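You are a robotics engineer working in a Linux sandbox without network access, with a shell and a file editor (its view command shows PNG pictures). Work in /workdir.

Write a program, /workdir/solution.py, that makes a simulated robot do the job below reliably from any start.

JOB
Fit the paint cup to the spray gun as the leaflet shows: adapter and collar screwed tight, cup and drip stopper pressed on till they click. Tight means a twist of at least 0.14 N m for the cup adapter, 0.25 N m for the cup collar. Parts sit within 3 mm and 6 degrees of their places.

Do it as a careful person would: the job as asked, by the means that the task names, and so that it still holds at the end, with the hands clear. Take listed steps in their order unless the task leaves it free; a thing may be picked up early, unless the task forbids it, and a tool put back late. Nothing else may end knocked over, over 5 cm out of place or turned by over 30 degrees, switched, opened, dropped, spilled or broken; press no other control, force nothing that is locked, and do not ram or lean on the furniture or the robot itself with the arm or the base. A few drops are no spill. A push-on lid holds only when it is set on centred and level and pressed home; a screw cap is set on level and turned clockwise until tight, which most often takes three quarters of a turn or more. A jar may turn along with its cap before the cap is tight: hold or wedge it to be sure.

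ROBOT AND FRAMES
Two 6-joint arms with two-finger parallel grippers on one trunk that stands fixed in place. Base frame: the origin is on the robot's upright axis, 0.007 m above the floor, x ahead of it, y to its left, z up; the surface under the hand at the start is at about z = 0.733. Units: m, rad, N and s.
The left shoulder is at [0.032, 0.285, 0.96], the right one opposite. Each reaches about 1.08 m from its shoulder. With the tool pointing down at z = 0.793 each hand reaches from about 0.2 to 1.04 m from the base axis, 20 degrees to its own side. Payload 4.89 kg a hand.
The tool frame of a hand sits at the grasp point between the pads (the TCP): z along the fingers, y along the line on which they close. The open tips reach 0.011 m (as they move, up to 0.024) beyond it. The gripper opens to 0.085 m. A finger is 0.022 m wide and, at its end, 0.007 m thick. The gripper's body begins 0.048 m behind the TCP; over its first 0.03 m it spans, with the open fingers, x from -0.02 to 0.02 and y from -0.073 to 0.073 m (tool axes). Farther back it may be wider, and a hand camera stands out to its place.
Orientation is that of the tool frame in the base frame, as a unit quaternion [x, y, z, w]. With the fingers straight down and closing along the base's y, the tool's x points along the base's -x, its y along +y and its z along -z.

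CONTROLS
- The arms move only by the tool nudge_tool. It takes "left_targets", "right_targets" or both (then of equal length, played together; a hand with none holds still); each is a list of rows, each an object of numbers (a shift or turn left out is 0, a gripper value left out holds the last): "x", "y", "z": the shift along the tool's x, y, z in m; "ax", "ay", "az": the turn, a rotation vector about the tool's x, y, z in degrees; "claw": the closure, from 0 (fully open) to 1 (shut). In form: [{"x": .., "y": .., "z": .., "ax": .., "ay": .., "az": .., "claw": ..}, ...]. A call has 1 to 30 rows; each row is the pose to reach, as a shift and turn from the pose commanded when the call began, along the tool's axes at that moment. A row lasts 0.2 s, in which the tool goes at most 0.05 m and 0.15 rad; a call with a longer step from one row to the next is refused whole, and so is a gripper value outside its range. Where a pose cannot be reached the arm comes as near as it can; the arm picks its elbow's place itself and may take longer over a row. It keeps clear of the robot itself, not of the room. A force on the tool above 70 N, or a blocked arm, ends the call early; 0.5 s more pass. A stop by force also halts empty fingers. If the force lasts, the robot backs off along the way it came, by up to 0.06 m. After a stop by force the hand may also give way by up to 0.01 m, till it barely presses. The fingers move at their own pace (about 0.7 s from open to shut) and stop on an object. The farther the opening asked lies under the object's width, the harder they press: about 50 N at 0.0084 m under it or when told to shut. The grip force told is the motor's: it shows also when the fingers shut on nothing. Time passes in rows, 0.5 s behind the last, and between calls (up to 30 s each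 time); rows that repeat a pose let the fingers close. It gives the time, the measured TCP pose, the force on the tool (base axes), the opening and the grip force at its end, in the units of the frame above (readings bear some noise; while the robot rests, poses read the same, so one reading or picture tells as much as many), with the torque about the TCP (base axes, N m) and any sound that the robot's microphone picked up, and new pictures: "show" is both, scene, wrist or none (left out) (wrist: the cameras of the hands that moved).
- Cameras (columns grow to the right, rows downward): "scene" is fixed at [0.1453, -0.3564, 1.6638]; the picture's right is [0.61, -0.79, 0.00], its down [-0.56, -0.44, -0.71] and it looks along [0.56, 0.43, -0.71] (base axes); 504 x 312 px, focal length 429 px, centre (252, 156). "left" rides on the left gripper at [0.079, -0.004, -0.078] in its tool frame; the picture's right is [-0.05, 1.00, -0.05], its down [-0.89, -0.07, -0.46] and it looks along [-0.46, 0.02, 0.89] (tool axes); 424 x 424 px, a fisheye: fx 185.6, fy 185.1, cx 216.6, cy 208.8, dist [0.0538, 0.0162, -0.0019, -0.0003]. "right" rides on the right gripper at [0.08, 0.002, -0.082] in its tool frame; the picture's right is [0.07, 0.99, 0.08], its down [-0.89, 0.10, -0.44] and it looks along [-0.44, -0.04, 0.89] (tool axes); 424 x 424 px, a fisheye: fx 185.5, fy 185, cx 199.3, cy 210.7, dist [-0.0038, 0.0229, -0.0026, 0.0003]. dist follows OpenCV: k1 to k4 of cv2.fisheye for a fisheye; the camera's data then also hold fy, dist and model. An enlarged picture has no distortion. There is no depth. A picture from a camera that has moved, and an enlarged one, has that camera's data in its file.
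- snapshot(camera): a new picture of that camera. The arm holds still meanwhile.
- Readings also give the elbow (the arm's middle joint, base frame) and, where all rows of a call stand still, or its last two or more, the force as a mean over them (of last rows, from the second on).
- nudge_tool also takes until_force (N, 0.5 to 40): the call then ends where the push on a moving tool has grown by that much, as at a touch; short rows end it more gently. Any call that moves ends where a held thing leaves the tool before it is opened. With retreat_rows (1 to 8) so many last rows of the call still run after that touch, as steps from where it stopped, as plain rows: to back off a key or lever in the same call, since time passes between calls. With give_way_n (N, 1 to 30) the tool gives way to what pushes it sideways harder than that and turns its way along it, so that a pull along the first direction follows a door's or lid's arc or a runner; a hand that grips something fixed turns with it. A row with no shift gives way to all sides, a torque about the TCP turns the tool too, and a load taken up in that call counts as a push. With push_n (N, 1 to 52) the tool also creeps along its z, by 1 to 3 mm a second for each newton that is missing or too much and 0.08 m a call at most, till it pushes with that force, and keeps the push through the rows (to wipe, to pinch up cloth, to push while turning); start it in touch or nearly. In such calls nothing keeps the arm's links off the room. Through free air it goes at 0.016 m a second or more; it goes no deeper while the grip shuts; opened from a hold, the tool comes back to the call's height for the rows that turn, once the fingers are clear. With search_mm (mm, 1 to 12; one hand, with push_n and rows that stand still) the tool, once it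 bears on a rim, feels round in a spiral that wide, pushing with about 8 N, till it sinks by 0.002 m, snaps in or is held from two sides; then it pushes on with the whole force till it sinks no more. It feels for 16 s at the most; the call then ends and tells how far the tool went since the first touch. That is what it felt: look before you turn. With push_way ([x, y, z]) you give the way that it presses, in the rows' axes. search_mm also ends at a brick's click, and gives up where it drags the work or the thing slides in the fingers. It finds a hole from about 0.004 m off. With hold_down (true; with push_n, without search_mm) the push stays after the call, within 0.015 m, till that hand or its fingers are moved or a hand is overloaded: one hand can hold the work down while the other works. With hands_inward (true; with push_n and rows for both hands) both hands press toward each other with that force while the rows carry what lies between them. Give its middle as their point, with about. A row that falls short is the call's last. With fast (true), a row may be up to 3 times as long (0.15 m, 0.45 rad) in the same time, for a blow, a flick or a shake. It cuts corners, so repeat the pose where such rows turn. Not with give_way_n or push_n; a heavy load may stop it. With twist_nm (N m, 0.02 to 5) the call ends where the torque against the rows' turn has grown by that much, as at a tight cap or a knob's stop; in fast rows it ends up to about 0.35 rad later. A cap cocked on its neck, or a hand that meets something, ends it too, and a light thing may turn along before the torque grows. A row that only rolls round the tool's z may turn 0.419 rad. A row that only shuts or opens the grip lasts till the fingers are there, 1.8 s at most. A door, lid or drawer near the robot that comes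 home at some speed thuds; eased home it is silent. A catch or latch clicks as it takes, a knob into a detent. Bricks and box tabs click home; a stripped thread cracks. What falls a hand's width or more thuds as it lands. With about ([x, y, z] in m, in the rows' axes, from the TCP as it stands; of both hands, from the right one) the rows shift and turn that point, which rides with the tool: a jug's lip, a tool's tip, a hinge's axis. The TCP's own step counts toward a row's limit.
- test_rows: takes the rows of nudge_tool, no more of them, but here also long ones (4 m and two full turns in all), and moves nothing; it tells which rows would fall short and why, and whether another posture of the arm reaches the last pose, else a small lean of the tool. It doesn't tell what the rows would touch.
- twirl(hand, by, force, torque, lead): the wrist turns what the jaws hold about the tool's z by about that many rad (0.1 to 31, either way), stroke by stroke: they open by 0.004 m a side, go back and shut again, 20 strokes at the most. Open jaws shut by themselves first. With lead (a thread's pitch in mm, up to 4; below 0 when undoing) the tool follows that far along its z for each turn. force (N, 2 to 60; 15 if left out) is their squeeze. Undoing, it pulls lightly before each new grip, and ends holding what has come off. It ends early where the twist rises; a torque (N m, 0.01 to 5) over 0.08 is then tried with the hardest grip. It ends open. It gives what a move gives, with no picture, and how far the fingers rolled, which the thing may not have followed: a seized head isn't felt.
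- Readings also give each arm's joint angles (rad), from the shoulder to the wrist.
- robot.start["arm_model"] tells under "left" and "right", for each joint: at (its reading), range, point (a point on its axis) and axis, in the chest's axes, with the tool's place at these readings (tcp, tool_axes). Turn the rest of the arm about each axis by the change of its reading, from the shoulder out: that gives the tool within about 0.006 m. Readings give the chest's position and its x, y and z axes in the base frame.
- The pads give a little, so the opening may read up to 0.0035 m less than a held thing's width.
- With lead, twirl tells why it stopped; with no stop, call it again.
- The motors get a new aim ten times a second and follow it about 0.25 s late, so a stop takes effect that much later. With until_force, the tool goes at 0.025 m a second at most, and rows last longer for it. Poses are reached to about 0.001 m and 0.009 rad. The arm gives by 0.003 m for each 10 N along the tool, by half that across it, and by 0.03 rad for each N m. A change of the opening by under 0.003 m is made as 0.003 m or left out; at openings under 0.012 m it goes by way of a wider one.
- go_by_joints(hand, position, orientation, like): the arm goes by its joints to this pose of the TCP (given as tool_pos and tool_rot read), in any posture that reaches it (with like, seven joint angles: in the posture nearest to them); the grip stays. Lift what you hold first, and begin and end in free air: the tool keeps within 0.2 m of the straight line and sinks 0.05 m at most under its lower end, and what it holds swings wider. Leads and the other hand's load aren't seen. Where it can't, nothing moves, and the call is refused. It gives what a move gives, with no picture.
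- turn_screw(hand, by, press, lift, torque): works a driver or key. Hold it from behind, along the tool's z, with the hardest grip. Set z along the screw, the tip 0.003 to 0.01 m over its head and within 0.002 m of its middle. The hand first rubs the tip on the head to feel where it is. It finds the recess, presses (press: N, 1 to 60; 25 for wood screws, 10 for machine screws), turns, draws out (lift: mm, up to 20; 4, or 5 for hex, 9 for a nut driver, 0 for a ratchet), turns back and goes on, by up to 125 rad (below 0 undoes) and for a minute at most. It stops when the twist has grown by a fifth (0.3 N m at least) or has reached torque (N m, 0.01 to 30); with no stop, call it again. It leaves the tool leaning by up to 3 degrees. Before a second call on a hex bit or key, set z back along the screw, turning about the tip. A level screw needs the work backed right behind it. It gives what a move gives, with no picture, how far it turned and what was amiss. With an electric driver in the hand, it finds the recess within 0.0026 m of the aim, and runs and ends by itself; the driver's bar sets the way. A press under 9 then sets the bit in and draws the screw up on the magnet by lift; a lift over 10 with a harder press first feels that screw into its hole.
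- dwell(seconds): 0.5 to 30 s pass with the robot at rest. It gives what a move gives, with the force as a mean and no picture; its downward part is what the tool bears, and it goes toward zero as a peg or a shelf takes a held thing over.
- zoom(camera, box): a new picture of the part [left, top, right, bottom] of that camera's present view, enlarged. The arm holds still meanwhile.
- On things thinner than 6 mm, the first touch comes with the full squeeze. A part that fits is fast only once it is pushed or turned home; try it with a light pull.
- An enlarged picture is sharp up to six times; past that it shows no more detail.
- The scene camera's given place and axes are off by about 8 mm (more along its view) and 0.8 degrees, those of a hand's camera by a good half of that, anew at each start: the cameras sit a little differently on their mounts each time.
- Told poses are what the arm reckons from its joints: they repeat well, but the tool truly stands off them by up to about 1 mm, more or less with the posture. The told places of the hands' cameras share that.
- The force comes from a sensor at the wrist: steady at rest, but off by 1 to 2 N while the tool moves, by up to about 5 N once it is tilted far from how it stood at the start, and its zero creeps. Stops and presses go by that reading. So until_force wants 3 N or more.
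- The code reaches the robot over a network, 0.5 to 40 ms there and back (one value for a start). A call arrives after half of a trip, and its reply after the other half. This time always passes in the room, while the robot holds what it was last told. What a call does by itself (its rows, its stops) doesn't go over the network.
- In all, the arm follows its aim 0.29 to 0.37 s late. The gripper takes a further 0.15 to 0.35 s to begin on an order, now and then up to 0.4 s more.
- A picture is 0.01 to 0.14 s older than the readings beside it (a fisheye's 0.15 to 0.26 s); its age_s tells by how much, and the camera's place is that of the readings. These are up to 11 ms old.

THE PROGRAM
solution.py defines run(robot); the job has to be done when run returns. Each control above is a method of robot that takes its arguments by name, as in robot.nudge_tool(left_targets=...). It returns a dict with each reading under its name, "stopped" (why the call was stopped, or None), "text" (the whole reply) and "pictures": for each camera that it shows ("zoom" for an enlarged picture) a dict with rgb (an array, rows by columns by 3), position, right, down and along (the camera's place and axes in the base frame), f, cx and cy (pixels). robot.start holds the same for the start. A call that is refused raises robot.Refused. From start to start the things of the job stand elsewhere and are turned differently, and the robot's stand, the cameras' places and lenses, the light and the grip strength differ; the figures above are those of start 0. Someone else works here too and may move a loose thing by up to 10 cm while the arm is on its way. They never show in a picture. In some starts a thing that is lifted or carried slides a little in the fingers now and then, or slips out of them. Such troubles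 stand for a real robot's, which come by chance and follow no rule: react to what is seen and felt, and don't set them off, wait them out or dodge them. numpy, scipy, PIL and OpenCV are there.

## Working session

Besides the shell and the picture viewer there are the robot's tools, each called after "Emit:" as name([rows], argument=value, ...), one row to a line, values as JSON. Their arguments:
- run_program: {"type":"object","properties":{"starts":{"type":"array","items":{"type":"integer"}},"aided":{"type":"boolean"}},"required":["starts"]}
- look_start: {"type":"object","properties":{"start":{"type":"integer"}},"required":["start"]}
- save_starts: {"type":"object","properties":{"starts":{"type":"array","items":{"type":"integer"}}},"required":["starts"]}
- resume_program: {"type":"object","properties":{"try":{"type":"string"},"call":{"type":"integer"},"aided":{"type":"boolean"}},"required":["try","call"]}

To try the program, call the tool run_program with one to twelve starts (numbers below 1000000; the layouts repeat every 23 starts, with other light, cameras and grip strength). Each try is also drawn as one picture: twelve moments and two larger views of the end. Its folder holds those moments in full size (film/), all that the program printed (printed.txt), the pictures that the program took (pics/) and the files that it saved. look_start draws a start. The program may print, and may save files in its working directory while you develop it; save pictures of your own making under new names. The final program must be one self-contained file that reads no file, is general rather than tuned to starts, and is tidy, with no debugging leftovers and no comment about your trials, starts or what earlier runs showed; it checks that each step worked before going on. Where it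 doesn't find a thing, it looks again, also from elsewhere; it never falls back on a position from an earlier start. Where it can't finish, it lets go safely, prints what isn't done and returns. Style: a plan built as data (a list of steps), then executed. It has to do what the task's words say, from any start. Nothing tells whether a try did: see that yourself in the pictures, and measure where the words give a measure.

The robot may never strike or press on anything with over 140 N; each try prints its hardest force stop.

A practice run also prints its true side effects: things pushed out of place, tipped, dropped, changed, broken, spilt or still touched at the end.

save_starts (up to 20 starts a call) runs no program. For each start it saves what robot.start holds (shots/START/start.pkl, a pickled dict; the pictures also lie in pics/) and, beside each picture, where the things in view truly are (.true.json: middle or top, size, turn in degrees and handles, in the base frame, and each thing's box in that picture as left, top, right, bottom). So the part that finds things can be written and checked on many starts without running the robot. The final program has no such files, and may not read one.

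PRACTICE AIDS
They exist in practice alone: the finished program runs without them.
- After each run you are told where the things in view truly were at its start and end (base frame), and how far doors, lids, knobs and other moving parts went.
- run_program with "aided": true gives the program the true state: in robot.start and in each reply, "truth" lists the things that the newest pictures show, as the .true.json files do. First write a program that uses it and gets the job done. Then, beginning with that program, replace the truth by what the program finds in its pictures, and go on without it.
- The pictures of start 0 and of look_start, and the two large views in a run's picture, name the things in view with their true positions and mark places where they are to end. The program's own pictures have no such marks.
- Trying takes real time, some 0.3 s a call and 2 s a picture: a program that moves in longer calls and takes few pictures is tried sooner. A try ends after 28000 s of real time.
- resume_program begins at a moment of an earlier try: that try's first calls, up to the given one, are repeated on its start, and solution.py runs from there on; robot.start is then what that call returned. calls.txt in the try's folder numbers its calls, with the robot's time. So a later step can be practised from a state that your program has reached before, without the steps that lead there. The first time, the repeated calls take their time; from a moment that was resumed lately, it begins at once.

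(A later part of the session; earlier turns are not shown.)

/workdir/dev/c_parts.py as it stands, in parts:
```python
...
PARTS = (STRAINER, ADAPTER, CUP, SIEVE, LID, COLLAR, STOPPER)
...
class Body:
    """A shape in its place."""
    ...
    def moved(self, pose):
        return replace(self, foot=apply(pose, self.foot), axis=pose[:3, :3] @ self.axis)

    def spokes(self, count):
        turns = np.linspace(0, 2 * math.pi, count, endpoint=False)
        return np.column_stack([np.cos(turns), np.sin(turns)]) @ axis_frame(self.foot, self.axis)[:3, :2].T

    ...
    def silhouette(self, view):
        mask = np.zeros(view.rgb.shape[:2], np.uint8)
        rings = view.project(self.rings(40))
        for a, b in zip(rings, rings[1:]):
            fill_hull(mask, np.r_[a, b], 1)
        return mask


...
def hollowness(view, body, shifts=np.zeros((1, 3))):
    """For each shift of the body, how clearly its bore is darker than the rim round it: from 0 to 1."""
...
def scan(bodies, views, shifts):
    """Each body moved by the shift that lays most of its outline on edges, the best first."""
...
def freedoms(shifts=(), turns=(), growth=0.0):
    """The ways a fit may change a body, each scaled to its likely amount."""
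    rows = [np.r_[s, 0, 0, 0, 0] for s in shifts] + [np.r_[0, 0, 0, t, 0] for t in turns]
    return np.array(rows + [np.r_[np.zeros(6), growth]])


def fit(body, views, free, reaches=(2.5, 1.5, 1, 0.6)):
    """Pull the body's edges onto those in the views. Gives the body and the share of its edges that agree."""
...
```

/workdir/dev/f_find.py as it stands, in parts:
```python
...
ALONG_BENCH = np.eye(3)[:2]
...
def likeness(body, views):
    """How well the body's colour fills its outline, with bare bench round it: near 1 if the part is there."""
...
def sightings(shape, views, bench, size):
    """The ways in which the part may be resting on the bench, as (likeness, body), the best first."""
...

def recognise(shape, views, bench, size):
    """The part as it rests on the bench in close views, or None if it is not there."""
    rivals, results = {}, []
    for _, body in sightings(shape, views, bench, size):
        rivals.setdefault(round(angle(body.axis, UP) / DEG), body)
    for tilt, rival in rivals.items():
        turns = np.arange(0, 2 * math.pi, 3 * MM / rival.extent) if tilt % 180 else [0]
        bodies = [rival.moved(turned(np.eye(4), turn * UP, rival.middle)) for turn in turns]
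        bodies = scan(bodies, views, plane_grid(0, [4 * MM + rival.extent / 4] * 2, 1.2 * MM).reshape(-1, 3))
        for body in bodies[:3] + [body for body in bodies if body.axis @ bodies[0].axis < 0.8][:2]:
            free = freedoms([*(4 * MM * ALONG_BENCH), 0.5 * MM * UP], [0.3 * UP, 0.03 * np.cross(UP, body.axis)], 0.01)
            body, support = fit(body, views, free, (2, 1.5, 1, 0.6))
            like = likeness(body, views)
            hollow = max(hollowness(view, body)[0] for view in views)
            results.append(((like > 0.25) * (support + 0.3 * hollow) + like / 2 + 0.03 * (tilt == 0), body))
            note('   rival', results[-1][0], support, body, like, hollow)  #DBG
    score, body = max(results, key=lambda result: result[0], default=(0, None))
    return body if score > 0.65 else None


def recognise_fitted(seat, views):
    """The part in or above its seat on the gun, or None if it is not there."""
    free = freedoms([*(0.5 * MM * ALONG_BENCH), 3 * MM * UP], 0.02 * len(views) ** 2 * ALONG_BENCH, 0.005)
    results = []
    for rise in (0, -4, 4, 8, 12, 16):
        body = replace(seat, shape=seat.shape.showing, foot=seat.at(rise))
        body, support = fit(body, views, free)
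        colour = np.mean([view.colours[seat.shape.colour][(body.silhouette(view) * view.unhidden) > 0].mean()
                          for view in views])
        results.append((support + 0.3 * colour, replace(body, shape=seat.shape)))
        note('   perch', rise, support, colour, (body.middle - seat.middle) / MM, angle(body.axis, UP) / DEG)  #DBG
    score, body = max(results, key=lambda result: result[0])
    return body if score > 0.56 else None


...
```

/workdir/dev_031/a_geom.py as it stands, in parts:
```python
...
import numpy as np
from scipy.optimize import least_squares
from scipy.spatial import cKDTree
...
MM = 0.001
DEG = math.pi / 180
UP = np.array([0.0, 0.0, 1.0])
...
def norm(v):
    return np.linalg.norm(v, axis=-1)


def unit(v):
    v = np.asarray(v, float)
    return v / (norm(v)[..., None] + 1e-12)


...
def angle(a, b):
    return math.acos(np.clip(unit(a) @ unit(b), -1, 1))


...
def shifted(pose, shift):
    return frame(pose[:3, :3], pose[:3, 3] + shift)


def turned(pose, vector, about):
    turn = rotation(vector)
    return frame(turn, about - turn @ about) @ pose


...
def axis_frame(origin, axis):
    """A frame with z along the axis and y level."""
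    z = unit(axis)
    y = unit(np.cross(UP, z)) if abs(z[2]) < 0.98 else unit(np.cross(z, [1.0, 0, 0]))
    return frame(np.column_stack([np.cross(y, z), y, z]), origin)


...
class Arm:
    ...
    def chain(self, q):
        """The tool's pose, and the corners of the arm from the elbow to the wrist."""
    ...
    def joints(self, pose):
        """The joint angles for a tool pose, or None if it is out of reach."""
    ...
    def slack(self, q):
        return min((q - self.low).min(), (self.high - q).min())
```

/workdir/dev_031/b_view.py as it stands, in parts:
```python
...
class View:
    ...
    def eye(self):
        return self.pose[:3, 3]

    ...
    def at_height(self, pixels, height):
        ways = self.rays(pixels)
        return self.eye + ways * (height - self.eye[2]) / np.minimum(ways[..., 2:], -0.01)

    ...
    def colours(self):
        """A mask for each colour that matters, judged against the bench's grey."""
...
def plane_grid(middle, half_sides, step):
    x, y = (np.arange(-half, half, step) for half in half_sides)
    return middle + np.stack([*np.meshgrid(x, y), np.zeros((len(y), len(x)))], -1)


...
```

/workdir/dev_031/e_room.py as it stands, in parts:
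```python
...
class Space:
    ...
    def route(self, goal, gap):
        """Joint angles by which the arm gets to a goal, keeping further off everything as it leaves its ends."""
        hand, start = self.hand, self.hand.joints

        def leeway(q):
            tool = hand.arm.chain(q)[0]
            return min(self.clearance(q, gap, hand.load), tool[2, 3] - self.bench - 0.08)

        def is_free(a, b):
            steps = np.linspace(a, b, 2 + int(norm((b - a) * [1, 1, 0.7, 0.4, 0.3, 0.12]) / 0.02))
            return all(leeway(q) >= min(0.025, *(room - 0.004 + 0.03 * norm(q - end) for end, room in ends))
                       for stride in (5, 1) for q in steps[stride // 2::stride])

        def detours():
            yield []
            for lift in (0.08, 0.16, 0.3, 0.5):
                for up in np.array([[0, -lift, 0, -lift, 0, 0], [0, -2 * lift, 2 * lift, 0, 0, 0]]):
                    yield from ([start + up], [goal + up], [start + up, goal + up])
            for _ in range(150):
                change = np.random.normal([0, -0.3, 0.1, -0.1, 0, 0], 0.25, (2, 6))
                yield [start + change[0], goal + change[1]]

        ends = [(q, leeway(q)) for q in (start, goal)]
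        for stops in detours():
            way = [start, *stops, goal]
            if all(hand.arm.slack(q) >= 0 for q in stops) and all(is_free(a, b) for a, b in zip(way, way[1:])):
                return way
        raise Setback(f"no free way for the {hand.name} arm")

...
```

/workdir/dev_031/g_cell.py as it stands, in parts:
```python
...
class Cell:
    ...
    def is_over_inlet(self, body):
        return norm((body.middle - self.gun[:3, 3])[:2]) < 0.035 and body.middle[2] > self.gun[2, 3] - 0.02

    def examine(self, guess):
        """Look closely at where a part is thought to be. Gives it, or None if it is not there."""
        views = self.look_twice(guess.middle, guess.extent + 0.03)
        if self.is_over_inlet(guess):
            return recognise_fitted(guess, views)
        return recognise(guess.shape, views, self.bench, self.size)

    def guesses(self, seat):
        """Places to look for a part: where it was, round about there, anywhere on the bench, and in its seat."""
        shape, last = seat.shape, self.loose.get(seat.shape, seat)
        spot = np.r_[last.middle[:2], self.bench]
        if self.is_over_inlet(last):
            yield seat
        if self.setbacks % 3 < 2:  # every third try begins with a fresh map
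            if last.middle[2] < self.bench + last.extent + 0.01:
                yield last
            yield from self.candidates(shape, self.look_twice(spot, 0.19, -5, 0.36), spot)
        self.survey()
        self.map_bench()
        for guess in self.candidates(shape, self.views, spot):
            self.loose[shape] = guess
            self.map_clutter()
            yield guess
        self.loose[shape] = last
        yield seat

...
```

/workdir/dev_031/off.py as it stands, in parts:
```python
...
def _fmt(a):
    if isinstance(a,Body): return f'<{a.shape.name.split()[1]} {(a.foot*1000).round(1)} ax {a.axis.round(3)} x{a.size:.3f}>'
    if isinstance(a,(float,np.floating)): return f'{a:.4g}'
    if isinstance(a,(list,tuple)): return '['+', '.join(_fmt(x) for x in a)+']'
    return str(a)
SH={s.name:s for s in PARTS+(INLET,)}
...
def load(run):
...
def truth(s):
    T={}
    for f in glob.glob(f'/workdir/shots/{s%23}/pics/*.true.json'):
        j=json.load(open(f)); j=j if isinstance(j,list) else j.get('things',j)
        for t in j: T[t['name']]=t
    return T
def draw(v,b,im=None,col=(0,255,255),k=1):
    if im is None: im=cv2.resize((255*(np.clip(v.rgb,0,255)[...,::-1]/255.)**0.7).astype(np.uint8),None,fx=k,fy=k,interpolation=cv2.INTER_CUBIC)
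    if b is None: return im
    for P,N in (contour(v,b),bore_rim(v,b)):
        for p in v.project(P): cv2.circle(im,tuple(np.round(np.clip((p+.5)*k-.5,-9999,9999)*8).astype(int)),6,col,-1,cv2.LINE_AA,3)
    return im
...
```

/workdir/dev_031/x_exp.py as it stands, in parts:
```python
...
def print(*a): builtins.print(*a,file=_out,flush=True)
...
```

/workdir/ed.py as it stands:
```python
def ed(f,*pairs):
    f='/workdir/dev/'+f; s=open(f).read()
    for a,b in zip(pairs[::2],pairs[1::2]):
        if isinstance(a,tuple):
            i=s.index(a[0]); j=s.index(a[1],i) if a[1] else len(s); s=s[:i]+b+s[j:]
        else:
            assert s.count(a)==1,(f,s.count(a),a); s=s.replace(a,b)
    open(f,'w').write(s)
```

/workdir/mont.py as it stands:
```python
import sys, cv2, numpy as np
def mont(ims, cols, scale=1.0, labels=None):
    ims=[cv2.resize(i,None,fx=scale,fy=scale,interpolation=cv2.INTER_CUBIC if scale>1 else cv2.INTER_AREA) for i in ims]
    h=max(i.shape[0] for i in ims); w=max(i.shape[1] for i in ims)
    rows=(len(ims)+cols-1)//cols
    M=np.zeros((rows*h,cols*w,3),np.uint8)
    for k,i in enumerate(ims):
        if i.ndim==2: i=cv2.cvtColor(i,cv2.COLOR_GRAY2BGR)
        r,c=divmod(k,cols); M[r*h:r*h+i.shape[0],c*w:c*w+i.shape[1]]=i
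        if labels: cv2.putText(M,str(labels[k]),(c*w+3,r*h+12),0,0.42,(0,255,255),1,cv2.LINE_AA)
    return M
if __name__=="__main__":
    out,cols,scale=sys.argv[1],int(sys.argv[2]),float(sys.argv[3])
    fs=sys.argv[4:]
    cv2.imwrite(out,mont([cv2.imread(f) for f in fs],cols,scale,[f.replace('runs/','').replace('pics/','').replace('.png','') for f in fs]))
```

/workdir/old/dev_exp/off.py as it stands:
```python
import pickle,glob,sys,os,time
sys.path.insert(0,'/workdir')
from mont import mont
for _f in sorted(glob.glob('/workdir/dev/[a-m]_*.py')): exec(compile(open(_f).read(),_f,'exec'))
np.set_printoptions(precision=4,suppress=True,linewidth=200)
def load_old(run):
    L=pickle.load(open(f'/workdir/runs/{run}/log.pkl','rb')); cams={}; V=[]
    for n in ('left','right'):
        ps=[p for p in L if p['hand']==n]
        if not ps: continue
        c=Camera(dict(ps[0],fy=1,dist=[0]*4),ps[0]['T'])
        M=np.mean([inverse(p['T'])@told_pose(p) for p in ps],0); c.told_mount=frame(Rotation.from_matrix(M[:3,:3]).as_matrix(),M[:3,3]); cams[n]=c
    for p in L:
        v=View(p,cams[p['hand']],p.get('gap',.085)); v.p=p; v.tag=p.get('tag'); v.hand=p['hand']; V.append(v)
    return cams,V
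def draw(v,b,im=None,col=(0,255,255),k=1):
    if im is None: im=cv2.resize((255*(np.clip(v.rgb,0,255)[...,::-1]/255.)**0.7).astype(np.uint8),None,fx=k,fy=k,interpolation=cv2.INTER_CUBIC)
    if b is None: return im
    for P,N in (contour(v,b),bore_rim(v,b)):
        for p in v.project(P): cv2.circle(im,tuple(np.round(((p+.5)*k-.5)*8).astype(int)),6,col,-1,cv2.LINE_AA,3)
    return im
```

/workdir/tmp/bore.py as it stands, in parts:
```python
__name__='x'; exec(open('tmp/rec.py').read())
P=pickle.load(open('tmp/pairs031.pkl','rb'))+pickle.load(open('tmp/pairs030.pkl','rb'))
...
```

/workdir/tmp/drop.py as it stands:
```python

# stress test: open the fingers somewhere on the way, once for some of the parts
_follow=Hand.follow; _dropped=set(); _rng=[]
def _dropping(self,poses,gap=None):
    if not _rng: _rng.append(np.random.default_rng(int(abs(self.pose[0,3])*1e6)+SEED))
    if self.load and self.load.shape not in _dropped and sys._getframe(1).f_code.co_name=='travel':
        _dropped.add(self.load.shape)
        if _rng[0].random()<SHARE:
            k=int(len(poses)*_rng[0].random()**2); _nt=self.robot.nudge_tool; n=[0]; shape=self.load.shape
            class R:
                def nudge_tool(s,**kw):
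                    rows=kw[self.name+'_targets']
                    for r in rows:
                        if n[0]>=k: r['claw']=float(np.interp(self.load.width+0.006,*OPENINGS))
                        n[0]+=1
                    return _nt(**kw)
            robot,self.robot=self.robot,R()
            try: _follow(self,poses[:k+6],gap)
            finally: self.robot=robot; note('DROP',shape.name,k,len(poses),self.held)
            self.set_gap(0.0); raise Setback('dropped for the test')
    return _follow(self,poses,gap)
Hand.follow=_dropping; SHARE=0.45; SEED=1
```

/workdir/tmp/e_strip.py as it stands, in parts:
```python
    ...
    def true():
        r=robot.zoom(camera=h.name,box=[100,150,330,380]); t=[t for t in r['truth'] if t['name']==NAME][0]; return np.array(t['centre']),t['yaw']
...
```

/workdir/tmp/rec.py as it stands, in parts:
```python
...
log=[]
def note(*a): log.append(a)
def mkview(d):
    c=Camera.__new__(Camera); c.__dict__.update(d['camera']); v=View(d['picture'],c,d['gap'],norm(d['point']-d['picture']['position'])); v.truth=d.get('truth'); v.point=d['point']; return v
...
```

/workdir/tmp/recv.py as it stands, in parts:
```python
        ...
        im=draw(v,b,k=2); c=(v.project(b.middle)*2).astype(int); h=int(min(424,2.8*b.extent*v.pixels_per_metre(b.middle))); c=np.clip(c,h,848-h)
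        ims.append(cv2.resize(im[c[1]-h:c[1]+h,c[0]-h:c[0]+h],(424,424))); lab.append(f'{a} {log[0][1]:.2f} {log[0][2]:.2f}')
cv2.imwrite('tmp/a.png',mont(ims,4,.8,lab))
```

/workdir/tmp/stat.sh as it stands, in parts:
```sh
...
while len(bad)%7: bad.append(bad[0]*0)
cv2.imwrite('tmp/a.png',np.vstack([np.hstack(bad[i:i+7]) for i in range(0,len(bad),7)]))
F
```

```bash
cd /workdir && python - <<'E'
from ed import ed
ed('a_geom.py','from scipy.optimize import least_squares','from scipy.optimize import differential_evolution, least_squares')
ed('f_find.py',('def recognise(shape','def recognise_fitted('),'''def best_fit(fits, views, least):
    """The most convincing of the fitted bodies, or None if none of them is."""
    results = []
    for body, support in fits:
        like, hollow = likeness(body, views), max(hollowness(view, body)[0] for view in views)
        evidence = support + 0.3 * (hollow - 0.5) * bool(body.shape.bore)
        results.append(((like > 0.25) * evidence + like / 2 + 0.03 * (body.axis[2] > 0.99), body))
        note('   rival', results[-1][0], support, body, like, hollow)  #DBG
    score, body = max(results, key=lambda result: result[0], default=(0, None))
    return body if score > least else None


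def recognise(shape, views, bench, size):
    """The part as it rests on the bench in close views, or None if it is not there."""
    rivals, fits = {}, []
    for _, body in sightings(shape, views, bench, size):
        rivals.setdefault(round(angle(body.axis, UP) / DEG), body)
    for tilt, rival in rivals.items():
        turns = np.arange(0, 2 * math.pi, 3 * MM / rival.extent) if tilt % 180 else [0]
        bodies = [rival.moved(turned(np.eye(4), turn * UP, rival.middle)) for turn in turns]
        bodies = scan(bodies, views, plane_grid(0, [4 * MM + rival.extent / 4] * 2, 1.2 * MM).reshape(-1, 3))
        for body in bodies[:3] + [body for body in bodies if body.axis @ bodies[0].axis < 0.8][:2]:
            free = freedoms([*(4 * MM * ALONG_BENCH), 0.5 * MM * UP], [0.3 * UP, 0.03 * np.cross(UP, body.axis)], 0.01)
            fits.append(fit(body, views, free, (2, 1.5, 1, 0.6)))
    return best_fit(fits, views, 0.65)


def recognise_askew(guess, views):
    """The part in any attitude near a guess, as when it has come to rest on something; None if it is not there."""
    gains = [(view.colours[guess.shape.colour] - 0.5) * view.unhidden for view in views]

    def posed(values):
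        body = replace(guess, axis=unit(values[3:]))
        return replace(body, foot=body.foot + guess.middle - body.middle + values[:3])

    def misfit(values):
        body = posed(values)
        return -sum(np.vdot(gain, body.silhouette(view)) for gain, view in zip(gains, views))

    fits = []
    for upward in ((0, 1), (-1, 0)):
        bounds = [(-0.025, 0.025)] * 3 + [(-1, 1), (-1, 1), upward]
        body = posed(differential_evolution(misfit, bounds, maxiter=25, popsize=6, polish=False, seed=0).x)
        fits.append(fit(body, views, freedoms(2 * MM * np.eye(3), 0.1 * np.eye(3), 0.005), (3, 2, 1.5, 1, 0.6)))
    return best_fit(fits, views, 0.75)


''')
E
cat > tmp/ask.py <<'E'
__name__='x'; exec(open('tmp/rec.py').read())
ims=[];lab=[]
for a in sys.argv[1:]:
    run,n,name=a.split(':'); n=int(n); cams,V,F=load(run.replace('_','_start')); V=V[n:n+2]; sh=[s for s in PARTS if name in s.name.split()[1]][0]
    size=[float(l.split()[4]) for l in open(f"runs/{run.replace('_','_start')}/log.txt") if ' size ' in l][0]
    g=Body(sh,V[0].point-UP*sh.height*size*MM/2,UP,size); log.clear(); t0=time.time(); r=recognise_askew(g,V); t=V[0].truth.get(sh.name)
    log.sort(key=lambda a:-a[1]); b=log[0][3]
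    print(a,round(time.time()-t0,1),[_fmt([l[1],l[2],l[4],l[5],angle(l[3].axis,UP)/DEG]) for l in log], t and (t['tilt'],((t['centre']-b.middle)/MM).round(1)))
    for v in V: ims.append(draw(v,b)); lab.append(f'{a} {log[0][1]:.2f}')
cv2.imwrite('tmp/a.png',mont(ims,4,.8,lab))
E
python tmp/ask.py 031_11:84:collar 031_12:116:collar 031_15:165:lid 031_15:205:lid 031_2:56:adapter 031_16:231:collar
```

```text
031_11:84:collar 0.8 ['[1.202, 0.6878, 0.7693, 0.9329, 44.42]', '[0.8761, 0.6364, 0.7725, 0.01153, 135]'] (44, array([-0. , -0.4,  0.4]))
031_12:116:collar 0.7 ['[1.052, 0.6599, 0.6325, 0.7532, 32.48]', '[0.6732, 0.5058, 0.631, 0.006391, 146]'] (33, array([-1.2,  0. , -0.2]))
031_15:165:lid 1.3 ['[0.6494, 0.4923, 0.6142, 0, 158.6]', '[0.618, 0.4083, 0.7194, 0, 38.34]'] (24, array([ 1.7,  4.4, 10.1]))
031_15:205:lid 1.1 ['[0.6013, 0.4444, 0.6136, 0, 154]', '[0.5438, 0.3425, 0.7026, 0, 38.15]'] (24, array([1.9, 4.6, 9.5]))
031_2:56:adapter 1.0 ['[0.2621, 0.169, 0.2772, 0.3484, 95.89]', '[0.1477, 0.1572, 0.2746, 0.01042, 44.06]'] (90, array([ 23.7,  17. , -24.4]))
031_16:231:collar 0.7 ['[1.032, 0.7296, 0.8215, 0.14, 90.1]', '[1.029, 0.7275, 0.8213, 0.1347, 90.13]'] (90, array([-0.4,  0.3,  0.3]))
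```

View /workdir/tmp/a.png

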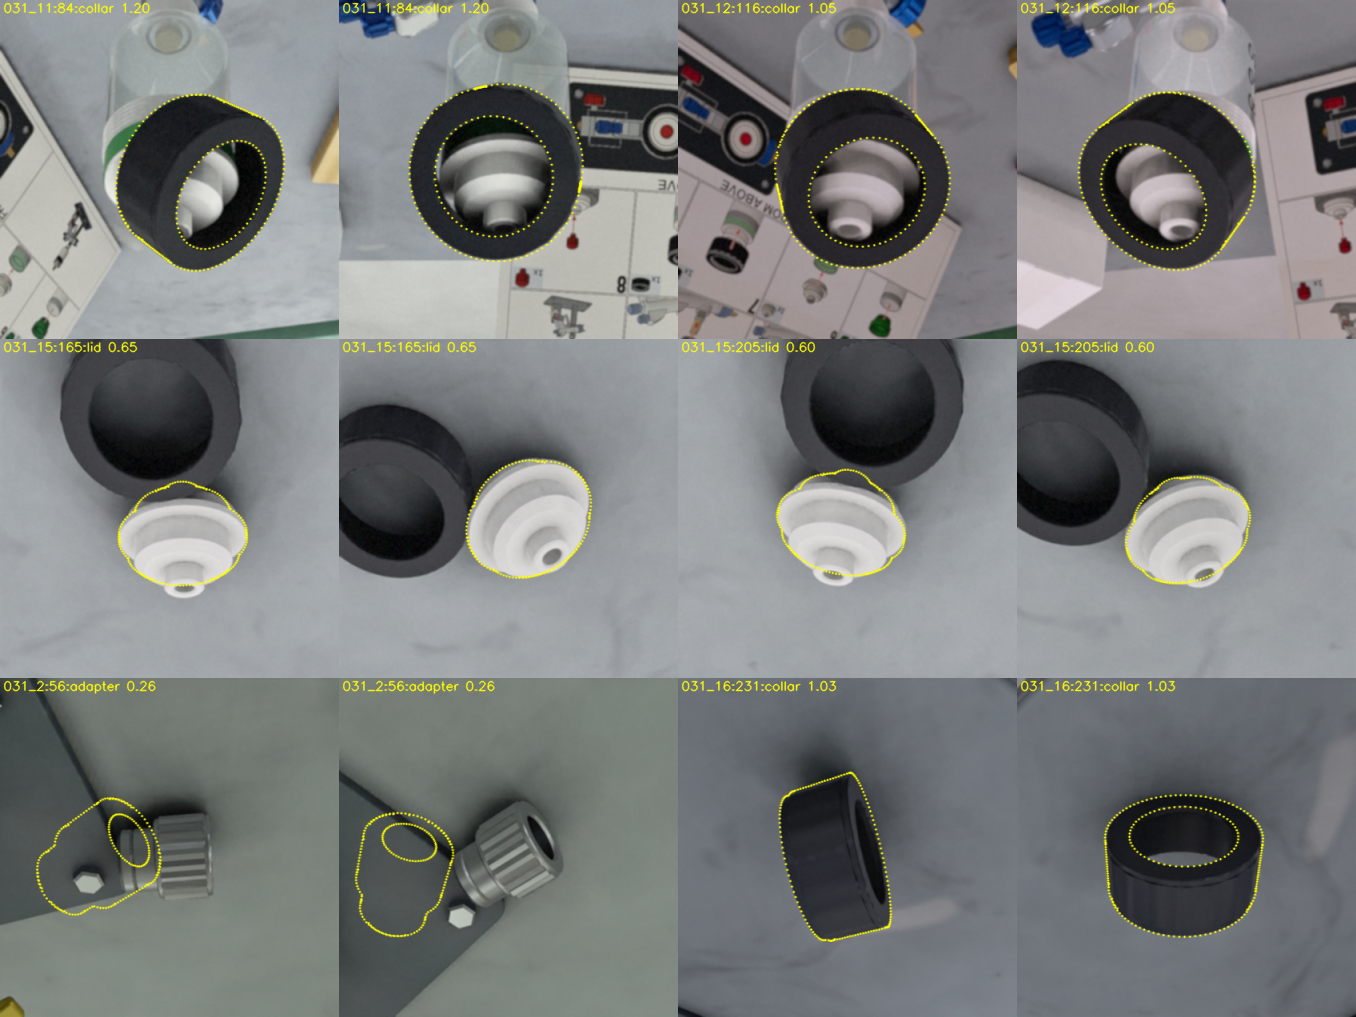

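```bash
cd /workdir && python - <<'E'
from ed import ed
ed('f_find.py',('    fits = []\n    for upward','def recognise_fitted('),'''    fits, free = [], freedoms(2 * MM * np.eye(3), 0.1 * np.eye(3), 0.005)
    shifts = np.mgrid[-6:7:1.5, -6:7:1.5, -6:7:2].reshape(3, -1).T * MM
    for upward in ((0, 1), (-1, 0)):
        bounds = [(-0.025, 0.025)] * 3 + [(-1, 1), (-1, 1), upward]
        body = posed(differential_evolution(misfit, bounds, maxiter=25, popsize=6, polish=False, seed=0).x)
        tilts = plane_grid(0, (0.3, 0.3), 0.1).reshape(-1, 3) @ axis_frame(body.foot, body.axis)[:3, :3].T
        bodies = scan([body.turned(tilt) for tilt in tilts], views, shifts)
        fits += [fit(start, views, free) for start in (body, *bodies[:2])]
    return best_fit(fits, views, 0.75)


''','rival.moved(turned(np.eye(4), turn * UP, rival.middle))','rival.turned(turn * UP)')
ed('c_parts.py','''    def spokes(self, count):''','''    def turned(self, vector):
        return self.moved(turned(np.eye(4), vector, self.middle))

    def spokes(self, count):''')
ed('g_cell.py','''        if self.is_over_inlet(guess):
            return recognise_fitted(guess, views)
        return recognise(guess.shape, views, self.bench, self.size)
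''','''        if self.is_over_inlet(guess):
            return recognise_fitted(guess, views) or recognise_askew(guess, views)
        return recognise(guess.shape, views, self.bench, self.size) or recognise_askew(guess, views)
''')
E
python tmp/ask.py 031_11:84:collar 031_12:116:collar 031_15:165:lid 031_15:205:lid 031_15:185:lid 031_15:283:lid
cat > tmp/ask2.py <<'E'
__name__='x'; exec(open('tmp/rec.py').read())
R={}
for run in sys.argv[1].split(','):
  for e in pickle.load(open(f'tmp/pairs{run}.pkl','rb')):
    V=[mkview(d) for d in e['views']]; t=(V[0].truth or {}).get(e['name']); sh=SH[e['name']]
    there=t and norm(np.array(t['centre'])-V[0].point)<.02
    if there and np.random.rand()>.25: continue
    g=Body(sh,V[0].point-UP*sh.height*e['size']*MM/2,UP,e['size']); log.clear(); recognise_askew(g,V); log.sort(key=lambda a:-a[1]); b=log[0][3]
    err=norm(np.array(t['centre'])-b.middle) if t else 0; ident=f"[{e['run'][:3]}_{e['run'][9:]}:{e['n'][0]}]"
    bad=t and (err>.003 or abs(t['tilt']-angle(b.axis,UP)/DEG)>10)
    R.setdefault((sh.name,'+' if there else '-' if t else '?'),[]).append(f'{log[0][1]*100:.0f}'+(f'!{err/MM:.0f}{ident}' if bad and log[0][1]>.65 else ''))
for k,r in sorted(R.items()): print(*k,*r)
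E
(python tmp/ask2.py 027,030 > tmp/o1.txt 2>&1 &  python tmp/ask2.py 031 > tmp/o2.txt 2>&1; wait); cat tmp/o1.txt tmp/o2.txt
```

```text
031_11:84:collar 2.3 ['[1.217, 0.701, 0.7682, 0.9394, 44.22]', '[1.204, 0.6878, 0.77, 0.936, 44.45]', '[1.19, 0.6732, 0.7676, 0.9426, 44.1]', '[0.8778, 0.6386, 0.7726, 0.009774, 135]', '[0.8756, 0.6364, 0.7725, 0.01009, 135]', '[0.8705, 0.6347, 0.7715, 4.903e-06, 134.5]'] (44, array([ 0. , -0.4,  0.4]))
031_12:116:collar 2.2 ['[1.066, 0.6651, 0.636, 0.7764, 32.4]', '[1.058, 0.6652, 0.633, 0.7561, 32.48]', '[1.052, 0.6621, 0.6314, 0.747, 31.94]', '[0.6987, 0.5313, 0.6277, 0.0117, 146.5]', '[0.653, 0.4849, 0.6319, 0.006957, 145.4]', '[0.6057, 0.4402, 0.631, 0, 140.3]'] (33, array([-1.2, -0. , -0.2]))
031_15:165:lid 2.6 ['[1.256, 0.8315, 0.6564, 0.8195, 24.36]', '[1.252, 0.828, 0.6564, 0.8193, 24.37]', '[0.657, 0.5, 0.614, 0, 158.3]', '[0.6463, 0.4892, 0.6142, 0, 158.6]', '[0.6449, 0.4879, 0.614, 0, 159.5]', '[0.6133, 0.404, 0.7187, 0, 37.99]'] (24, array([-0.3,  0.7,  0.2]))
031_15:205:lid 2.4 ['[1.289, 0.8548, 0.6465, 0.8701, 24.48]', '[1.288, 0.8539, 0.6467, 0.8705, 24.46]', '[0.6475, 0.4955, 0.604, 0, 158.3]', '[0.6179, 0.4653, 0.6052, 0, 155.7]', '[0.6005, 0.3941, 0.7128, 0, 38.48]', '[0.4861, 0.3237, 0.6248, 0, 152.7]'] (24, array([-0.2,  0.9,  0.1]))
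031_15:185:lid 2.5 ['[1.268, 0.8419, 0.6627, 0.8146, 24.15]', '[1.255, 0.8297, 0.663, 0.8135, 24.13]', '[0.6904, 0.5274, 0.626, 0, 158]', '[0.6904, 0.5274, 0.626, 0, 158]', '[0.6866, 0.5248, 0.6236, 0, 158.4]', '[0.6319, 0.4199, 0.724, 0, 36.83]'] (24, array([-0.5,  0.6,  0.5]))
031_15:283:lid 2.6 ['[1.245, 0.8189, 0.6478, 0.8393, 24.43]', '[1.244, 0.8189, 0.6474, 0.8367, 24.17]', '[0.6417, 0.4909, 0.6015, 0, 157.6]', '[0.6382, 0.4853, 0.6057, 0, 157.5]', '[0.633, 0.4802, 0.6055, 0, 158.6]', '[0.5964, 0.3903, 0.7122, 0, 37.38]'] (24, array([-0.2,  0.8,  0.2]))
Still running in the background as job /tmp/bash_jobs.1000/e276662ae8ac (pid 7239).
```

```bash
cd /workdir && python - <<'E'
from ed import ed
ed('e_room.py','''        def detours():
            yield []
''','''        def on_the_way(share, height):
            pose = hand.arm.chain(start + share * (goal - start))[0]
            return hand.arm.joints(shifted(pose, (height - pose[2, 3]) * UP))

        def detours():
            first, last = (hand.arm.chain(q)[0][:3, 3] for q in (start, goal))
            if hand.load and last[2] > (low := max(first[2], self.bench + 0.107)):  # carry it no higher than need be
                for rise, arrive in itertools.product((0.13, 0.17, 0.22), (0.01, 0.04, 0.08)):
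                    shares = np.clip(1 - np.array([rise, arrive]) / (norm((last - first)[:2]) + MM), 0, 1)
                    yield [on_the_way(shares[0], low), on_the_way(shares[1], last[2])]
            yield []
''','''            if all(hand.arm.slack(q) >= 0 for q in stops) and all(is_free(a, b) for a, b in zip(way, way[1:])):
                return way
''','''            if all(q is not None and hand.arm.slack(q) >= 0 for q in stops) and all(map(is_free, way, way[1:])):
                if hand.load: note('   route', [((hand.arm.chain(q)[0][:3, 3] - self.bench * UP) * 100).round() for q in way])  #DBG
                return way
''')
E
cat /tmp/bash_jobs.1000/e276662ae8ac/stdout | tail -n +7
```

```text
(no output)
```

```bash
cd /workdir && cat /tmp/bash_jobs.1000/e276662ae8ac/stdout | tail -n +7
```

```text
cup adapter + 136 119 117 131 112 121 61 110 83!2[030_7:93] 93
cup adapter - 30 51 29 37 20 16 5 26 28 16 32 29 38 12 31 15 27 15 10 27 28 35 19 13 -3 33 10 12 29 18 20 8 12 11 8 44 12 7 16 15 26 15 12 13 25 18 10 11 41 25 14 32 11 -3 30 47 -2 41 -2 12 34 18 12 18 12 12 10 8 3 29 14 34 17 3 12 55 52 13 12 28 12 12 44 10 33 5 10 20 50 12 12 10 33 23 50 23 13 12 17 42
cup adapter ? 125 133 5 126 102 98 108 107 98
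cup collar + 87!2[027_1:77] 83 85 67!2[027_5:80] 147 144
cup lid + 156 152 115!13[030_11:127] 153 154 101 90 113 155
cup lid - 4 3 11 9 3 8 1 11 2 8 11 -2 47 -3 -2 59 -3 1 1 16 -5 6 29 8 -1 11 0
cup sieve + 149 66!5[027_14:62] 152 147 145 133
drip stopper + 102!3[027_1:84] 133 103!1[027_4:93] 125
inlet strainer + 148 146 141 134 119 141 146 121 133 147
inlet strainer ? 119 120 132 144 131 109 130 133 128 134
paint cup + 129 139 92 121 135 120 117 119
paint cup - 67!528[027_8:59] 12 98 35 34 54 35 129
paint cup ? 75 51 8 43 65 11 67 32 63 0 73 37 76 38
cup adapter + 123 133 120 65!35[031_17:56] 119 54 68!4[031_18:76] 115 39 77!2[031_2:103] 125 82
cup adapter - 41 12 54 12 25 9 50 10
cup adapter ? 133
cup collar + 122 80!5[031_17:115] 139
cup collar - 53 4 21 11 54 -3 23 11 4 8 4 22 8 9 26 3 23 15 10 11 43 8 42 -2 32 29 28 10 17
cup collar ? 66
cup lid + 153 118 99 118 151 126 130 126 65!10[031_16:114] 102 145
cup lid - 12 16 2 17 0 2 3 18 0 18 0 12 2 -0 0 0 42 19
cup lid ? 153 152
cup sieve + 132 143 147
cup sieve - 8
cup sieve ? 149
drip stopper ? 113 119 126 138 143 105 138 130 109
inlet strainer + 146
inlet strainer - 23
inlet strainer ? 132 119 81 146 82 134
paint cup + 73!4[031_11:61] 119 71!12[031_17:68] 60 67!13[031_2:134] 73!4[031_7:71] 57 67!10[031_7:82]
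paint cup - 0 74!296[031_2:116]
paint cup ? 133 125
```

```bash
cd /workdir && python - <<'E'
from ed import ed
ed('f_find.py',('def best_fit(','def recognise_fitted('),'''def resting_fits(shape, views, bench, size):
    """Fits (body, support) of the part in each way in which it can rest on the bench."""
    rivals = {}
    for _, body in sightings(shape, views, bench, size):
        rivals.setdefault(round(angle(body.axis, UP) / DEG), body)
    for tilt, rival in rivals.items():
        turns = np.arange(0, 2 * math.pi, 3 * MM / rival.extent) if tilt % 180 else [0]
        shifts = plane_grid(0, [4 * MM + rival.extent / 4] * 2, 1.2 * MM).reshape(-1, 3)
        bodies = scan([rival.turned(turn * UP) for turn in turns], views, shifts)
        for body in bodies[:3] + [body for body in bodies if body.axis @ bodies[0].axis < 0.8][:2]:
            free = freedoms([*(4 * MM * ALONG_BENCH), 0.5 * MM * UP], [0.3 * UP, 0.03 * np.cross(UP, body.axis)], 0.01)
            yield fit(body, views, free, (2, 1.5, 1, 0.6))


def askew_fits(guess, views):
    """Fits (body, support) of the part in any attitude near a guess, as when it has come to rest on something."""
    gains = [(view.colours[guess.shape.colour] - 0.5) * view.unhidden for view in views]

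    def posed(values):
        body = replace(guess, axis=unit(values[3:]))
        return replace(body, foot=body.foot + guess.middle - body.middle + values[:3])

    def misfit(values):
        return -sum(np.vdot(gain, posed(values).silhouette(view)) for gain, view in zip(gains, views))

    shifts = np.mgrid[-6:7:1.5, -6:7:1.5, -6:7:2].reshape(3, -1).T * MM
    for upward in ((0, 1), (-1, 0)):
        bounds = [(-0.025, 0.025)] * 3 + [(-1, 1), (-1, 1), upward]
        rough = posed(differential_evolution(misfit, bounds, maxiter=25, popsize=6, polish=False).x)
        tilts = plane_grid(0, (0.3, 0.3), 0.1).reshape(-1, 3) @ axis_frame(rough.foot, rough.axis)[:3, :3].T
        for body in [rough] + scan([rough.turned(tilt) for tilt in tilts], views, shifts)[:2]:
            yield fit(body, views, freedoms(2 * MM * np.eye(3), 0.1 * np.eye(3), 0.005))


def recognise(guess, views, bench):
    """The loose part as it shows in close views, or None if it is not there."""
    def judged(body, support):
        like, hollow = likeness(body, views), max(hollowness(view, body)[0] for view in views)
        evidence = support + 0.3 * (hollow - 0.5) * bool(body.shape.bore)
        note('   rival', (like > 0.25) * evidence + like / 2 + 0.03 * (body.axis[2] > 0.99), support, body, like, hollow)  #DBG
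        return (like > 0.25) * evidence + like / 2 + 0.03 * (body.axis[2] > 0.99), body

    results = [(0.65, None)] + [judged(*found) for found in resting_fits(guess.shape, views, bench, guess.size)]
    if all(score < 0.9 for score, _ in results):
        results += [judged(body, support - 0.2) for body, support in askew_fits(guess, views)]
    return max(results, key=lambda result: result[0])[1]


''')
ed('g_cell.py',('        if self.is_over_inlet(guess):\n            return recognise_fitted(guess, views) or','    def guesses'),'''        in_seat = self.is_over_inlet(guess) and recognise_fitted(guess, views)
        return in_seat or recognise(replace(guess, size=self.size), views, self.bench)

''')
E
sed -i 's/recognise(SH\[e\[.name.\]\],V,e\[.bench.\],e\[.size.\])/recognise(Body(SH[e["name"]],V[0].point-UP*SH[e["name"]].height*e["size"]*MM\/2,UP,e["size"]),V,e["bench"])/' tmp/rec.py tmp/recv.py && grep -c 'recognise(Body' tmp/rec.py tmp/recv.py && sed -i 's/SHARE=0.45; SEED=1/SHARE=0.35; SEED=2/' tmp/drop.py && python tmp/rec.py 031 lid && cat tmp/pl.py | head -40
```

```text
tmp/rec.py:1
tmp/recv.py:1
lid + 154/37 148/37 151/37 152/39 117/52 101/29 118/42 156/37 156/48 150/40 105/47 107/50 55/45!11[031_15:205] 108/57 107/52 116/55 110/58 104/36 105/49 105/47 106/46 107/49 151/38 151/37 139/33 102/25 149/37 145/38 151/35
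lid - 12/7 21/11 10/10 24/15 3/0 3/2 6/5 21/15 3/0 21/15 3/0 22/13 7/3 3/0 12/3 6/3 24/15 22/12
lid ? 143/36 149/40
{'cup lid': np.float64(2.7)}
exec(open('dev/off.py').read())
for s in map(int,sys.argv[1:]):
    _,cell=state(f'cell_start{s}'); out=[]
    def note(*a): out.append(f'{a[1]:.1f}')
    t=time.time()
    for st in PLAN[1:]:
        out.append(' '+st.part.name.split()[1][:3]+':')
        try:
            if st.act is set_on: plan_carry(cell,cell.loose[st.part] if st.part in (CUP,) else st.part.resting(np.r_[cell.loose[st.part].middle[:2],cell.bench],90 if st.part is STOPPER else 0,s,cell.size),cell.seat(st.part,st.height))
            elif st.act is press_home: plan_press(cell,cell.seat(st.part,st.height),0.04 if st.part is CUP else .002)
            else: plan_screwing(cell,cell.seat(st.part,st.height+3),cell.fitted.get(st.steadied))
        except Setback as e: out.append('FAIL')
        cell.loose.pop(st.part,None); cell.fitted[st.part]=cell.seat(st.part,st.height)
    print(s,''.join(out),round(time.time()-t),'s',flush=True)
```

```bash
cd /workdir && ls runs | sed 's/_start.*//' | uniq -c | tr '\n' ' '; ls tmp/*.png | head -50 | tr '\n' ' '; df -h /workdir | tail -1; du -sh runs; for r in 001 002 003; do ls runs/${r}_start*/pics | head -12 | tr '\n' ' '; echo; done
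```

```text
      1 001       1 003       1 004       3 005       3 006       1 007       1 008       1 009       1 010       1 011       1 012       1 013       1 014       1 015       1 016       1 017       1 018       1 019       1 020       1 021       1 022       1 023      12 024       3 025       1 026      10 027       1 028       1 029      12 030      12 031      20 cell tmp/a.png tmp/b.png tmp/c.png /dev/vda        252G  8.2G   73G  11% /
6.1G	runs
000_left.json 000_left.png 000_right.json 000_right.png 000_scene.json 000_scene.png 001_zoom.json 001_zoom.png 002_zoom.json 002_zoom.png 003_zoom.json 003_zoom.png 

000_left.json 000_left.png 000_right.json 000_right.png 000_scene.json 000_scene.png 001_zoom.json 001_zoom.png 002_zoom.json 002_zoom.png 003_zoom.json 003_zoom.png ls: cannot access 'runs/002_start*/pics': No such file or directory
```

```bash
cd /workdir && python - <<'E'
exec(open('dev/off.py').read())
ims=[];lab=[]
for s in range(20):
    f=f'shots/{s}/pics/000_scene'
    if not os.path.exists(f+'.png'): continue
    j=json.load(open(f+'.true.json')); j=j if isinstance(j,list) else j.get('things',j)
    t=[t for t in j if 'leaflet' in t['name']]
    if not t: print(s,'none'); continue
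    if s==0: print(t[0])
    l,tp,r,b=[int(v) for v in t[0]['box']]; im=cv2.imread(f+'.png')[max(tp,0):b,max(l,0):r]
    ims.append(cv2.resize(im,(424,424),interpolation=cv2.INTER_CUBIC)); lab.append(str(s))
cv2.imwrite('tmp/a.png',mont(ims,5,.7,lab))
E
```

```text
0 none
1 none
2 none
3 none
4 none
5 none
6 none
7 none
8 none
9 none
10 none
11 none
12 none
13 none
14 none
15 none
16 none
17 none
18 noneTraceback (most recent call last):
  File "<stdin>", line 6, in <module>
FileNotFoundError: [Errno 2] No such file or directory: 'shots/19/pics/000_scene.true.json'
```

View /workdir/tmp/a.png

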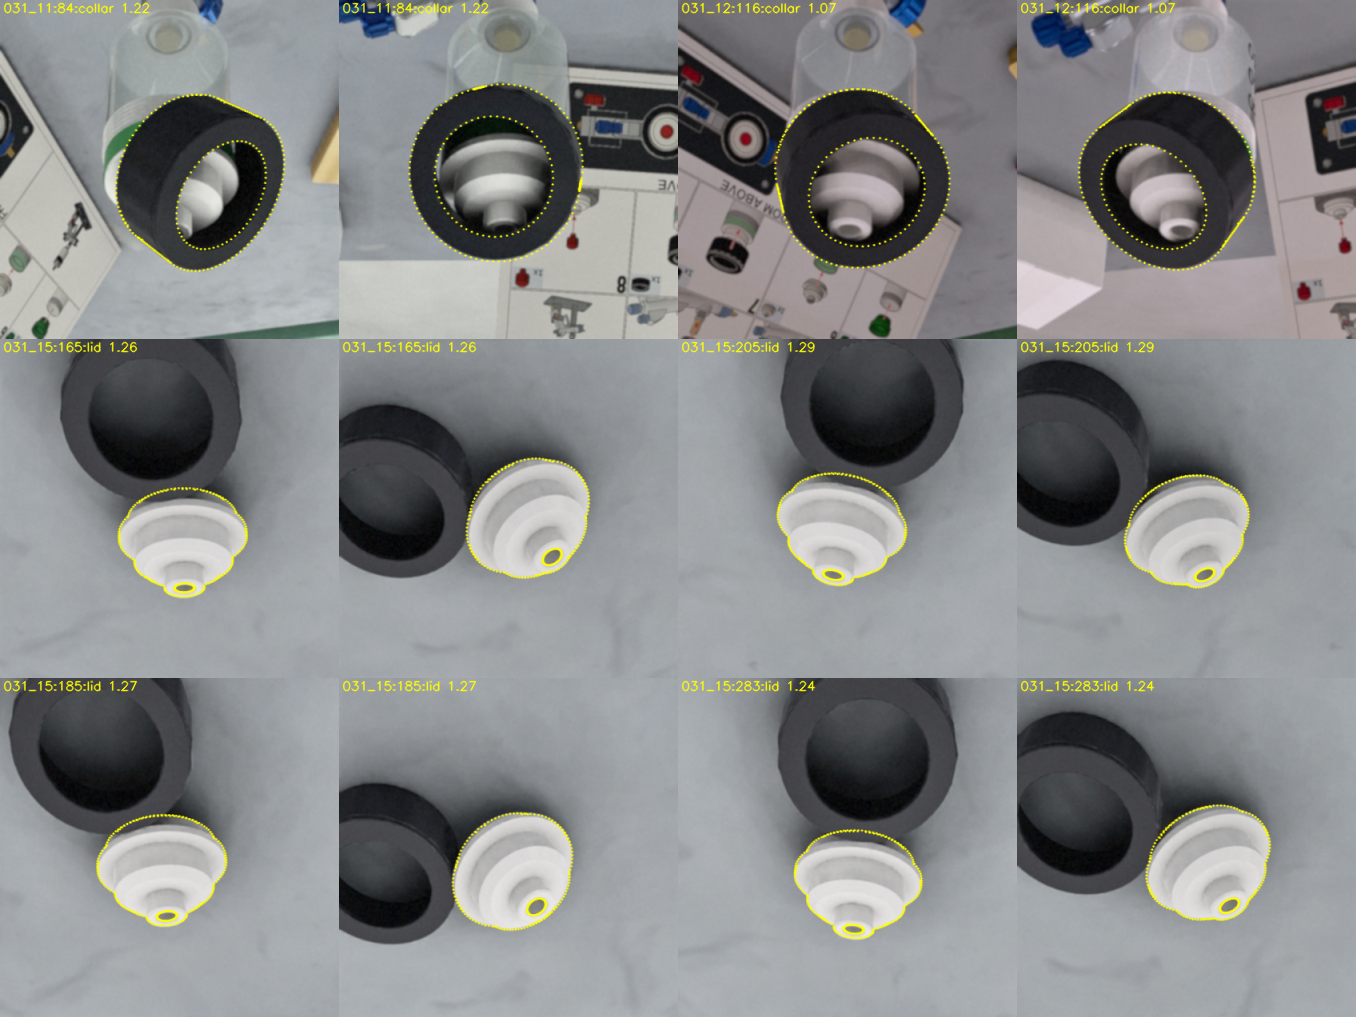

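```bash
cd /workdir && python - <<'E'
exec(open('dev/off.py').read())
ims=[];lab=[];seen=set()
for d in sorted(glob.glob('runs/03[01]_start*')+glob.glob('runs/027_start*')):
    s=int(d.split('start')[1])
    if s in seen: continue
    seen.add(s)
    f=open(d+'/views.pkl','rb'); best=(0,None); n=0
    while n<70:
        try: x=pickle.load(f)
        except Exception: break
        if x['kind']!='view' or x['tag'] not in ('survey','look_twice'): continue
        n+=1; v=mkview(x); g=v.rgb.mean(-1)
        w=(g/v.camera.bench_colour.mean()>.85)
        e=(cv2.morphologyEx(g,cv2.MORPH_BLACKHAT,np.ones((5,5)))>8)*v.unhidden
        far=v.at_height(np.moveaxis(np.mgrid[:424,:424][::-1],0,-1),.74)[...,0]>1.0
        sc=(e*far).sum()
        if sc>best[0]: best=(sc,v,x)
    v=best[1]; im=cv2.cvtColor(np.asarray(best[2]['picture']['rgb']),cv2.COLOR_RGB2BGR); im=(255*(im/255.)**.7).astype(np.uint8)
    ims.append(im); lab.append(str(s))
cv2.imwrite('tmp/a.png',mont(ims,5,.75,lab))
E
```

```text
(no output)
```

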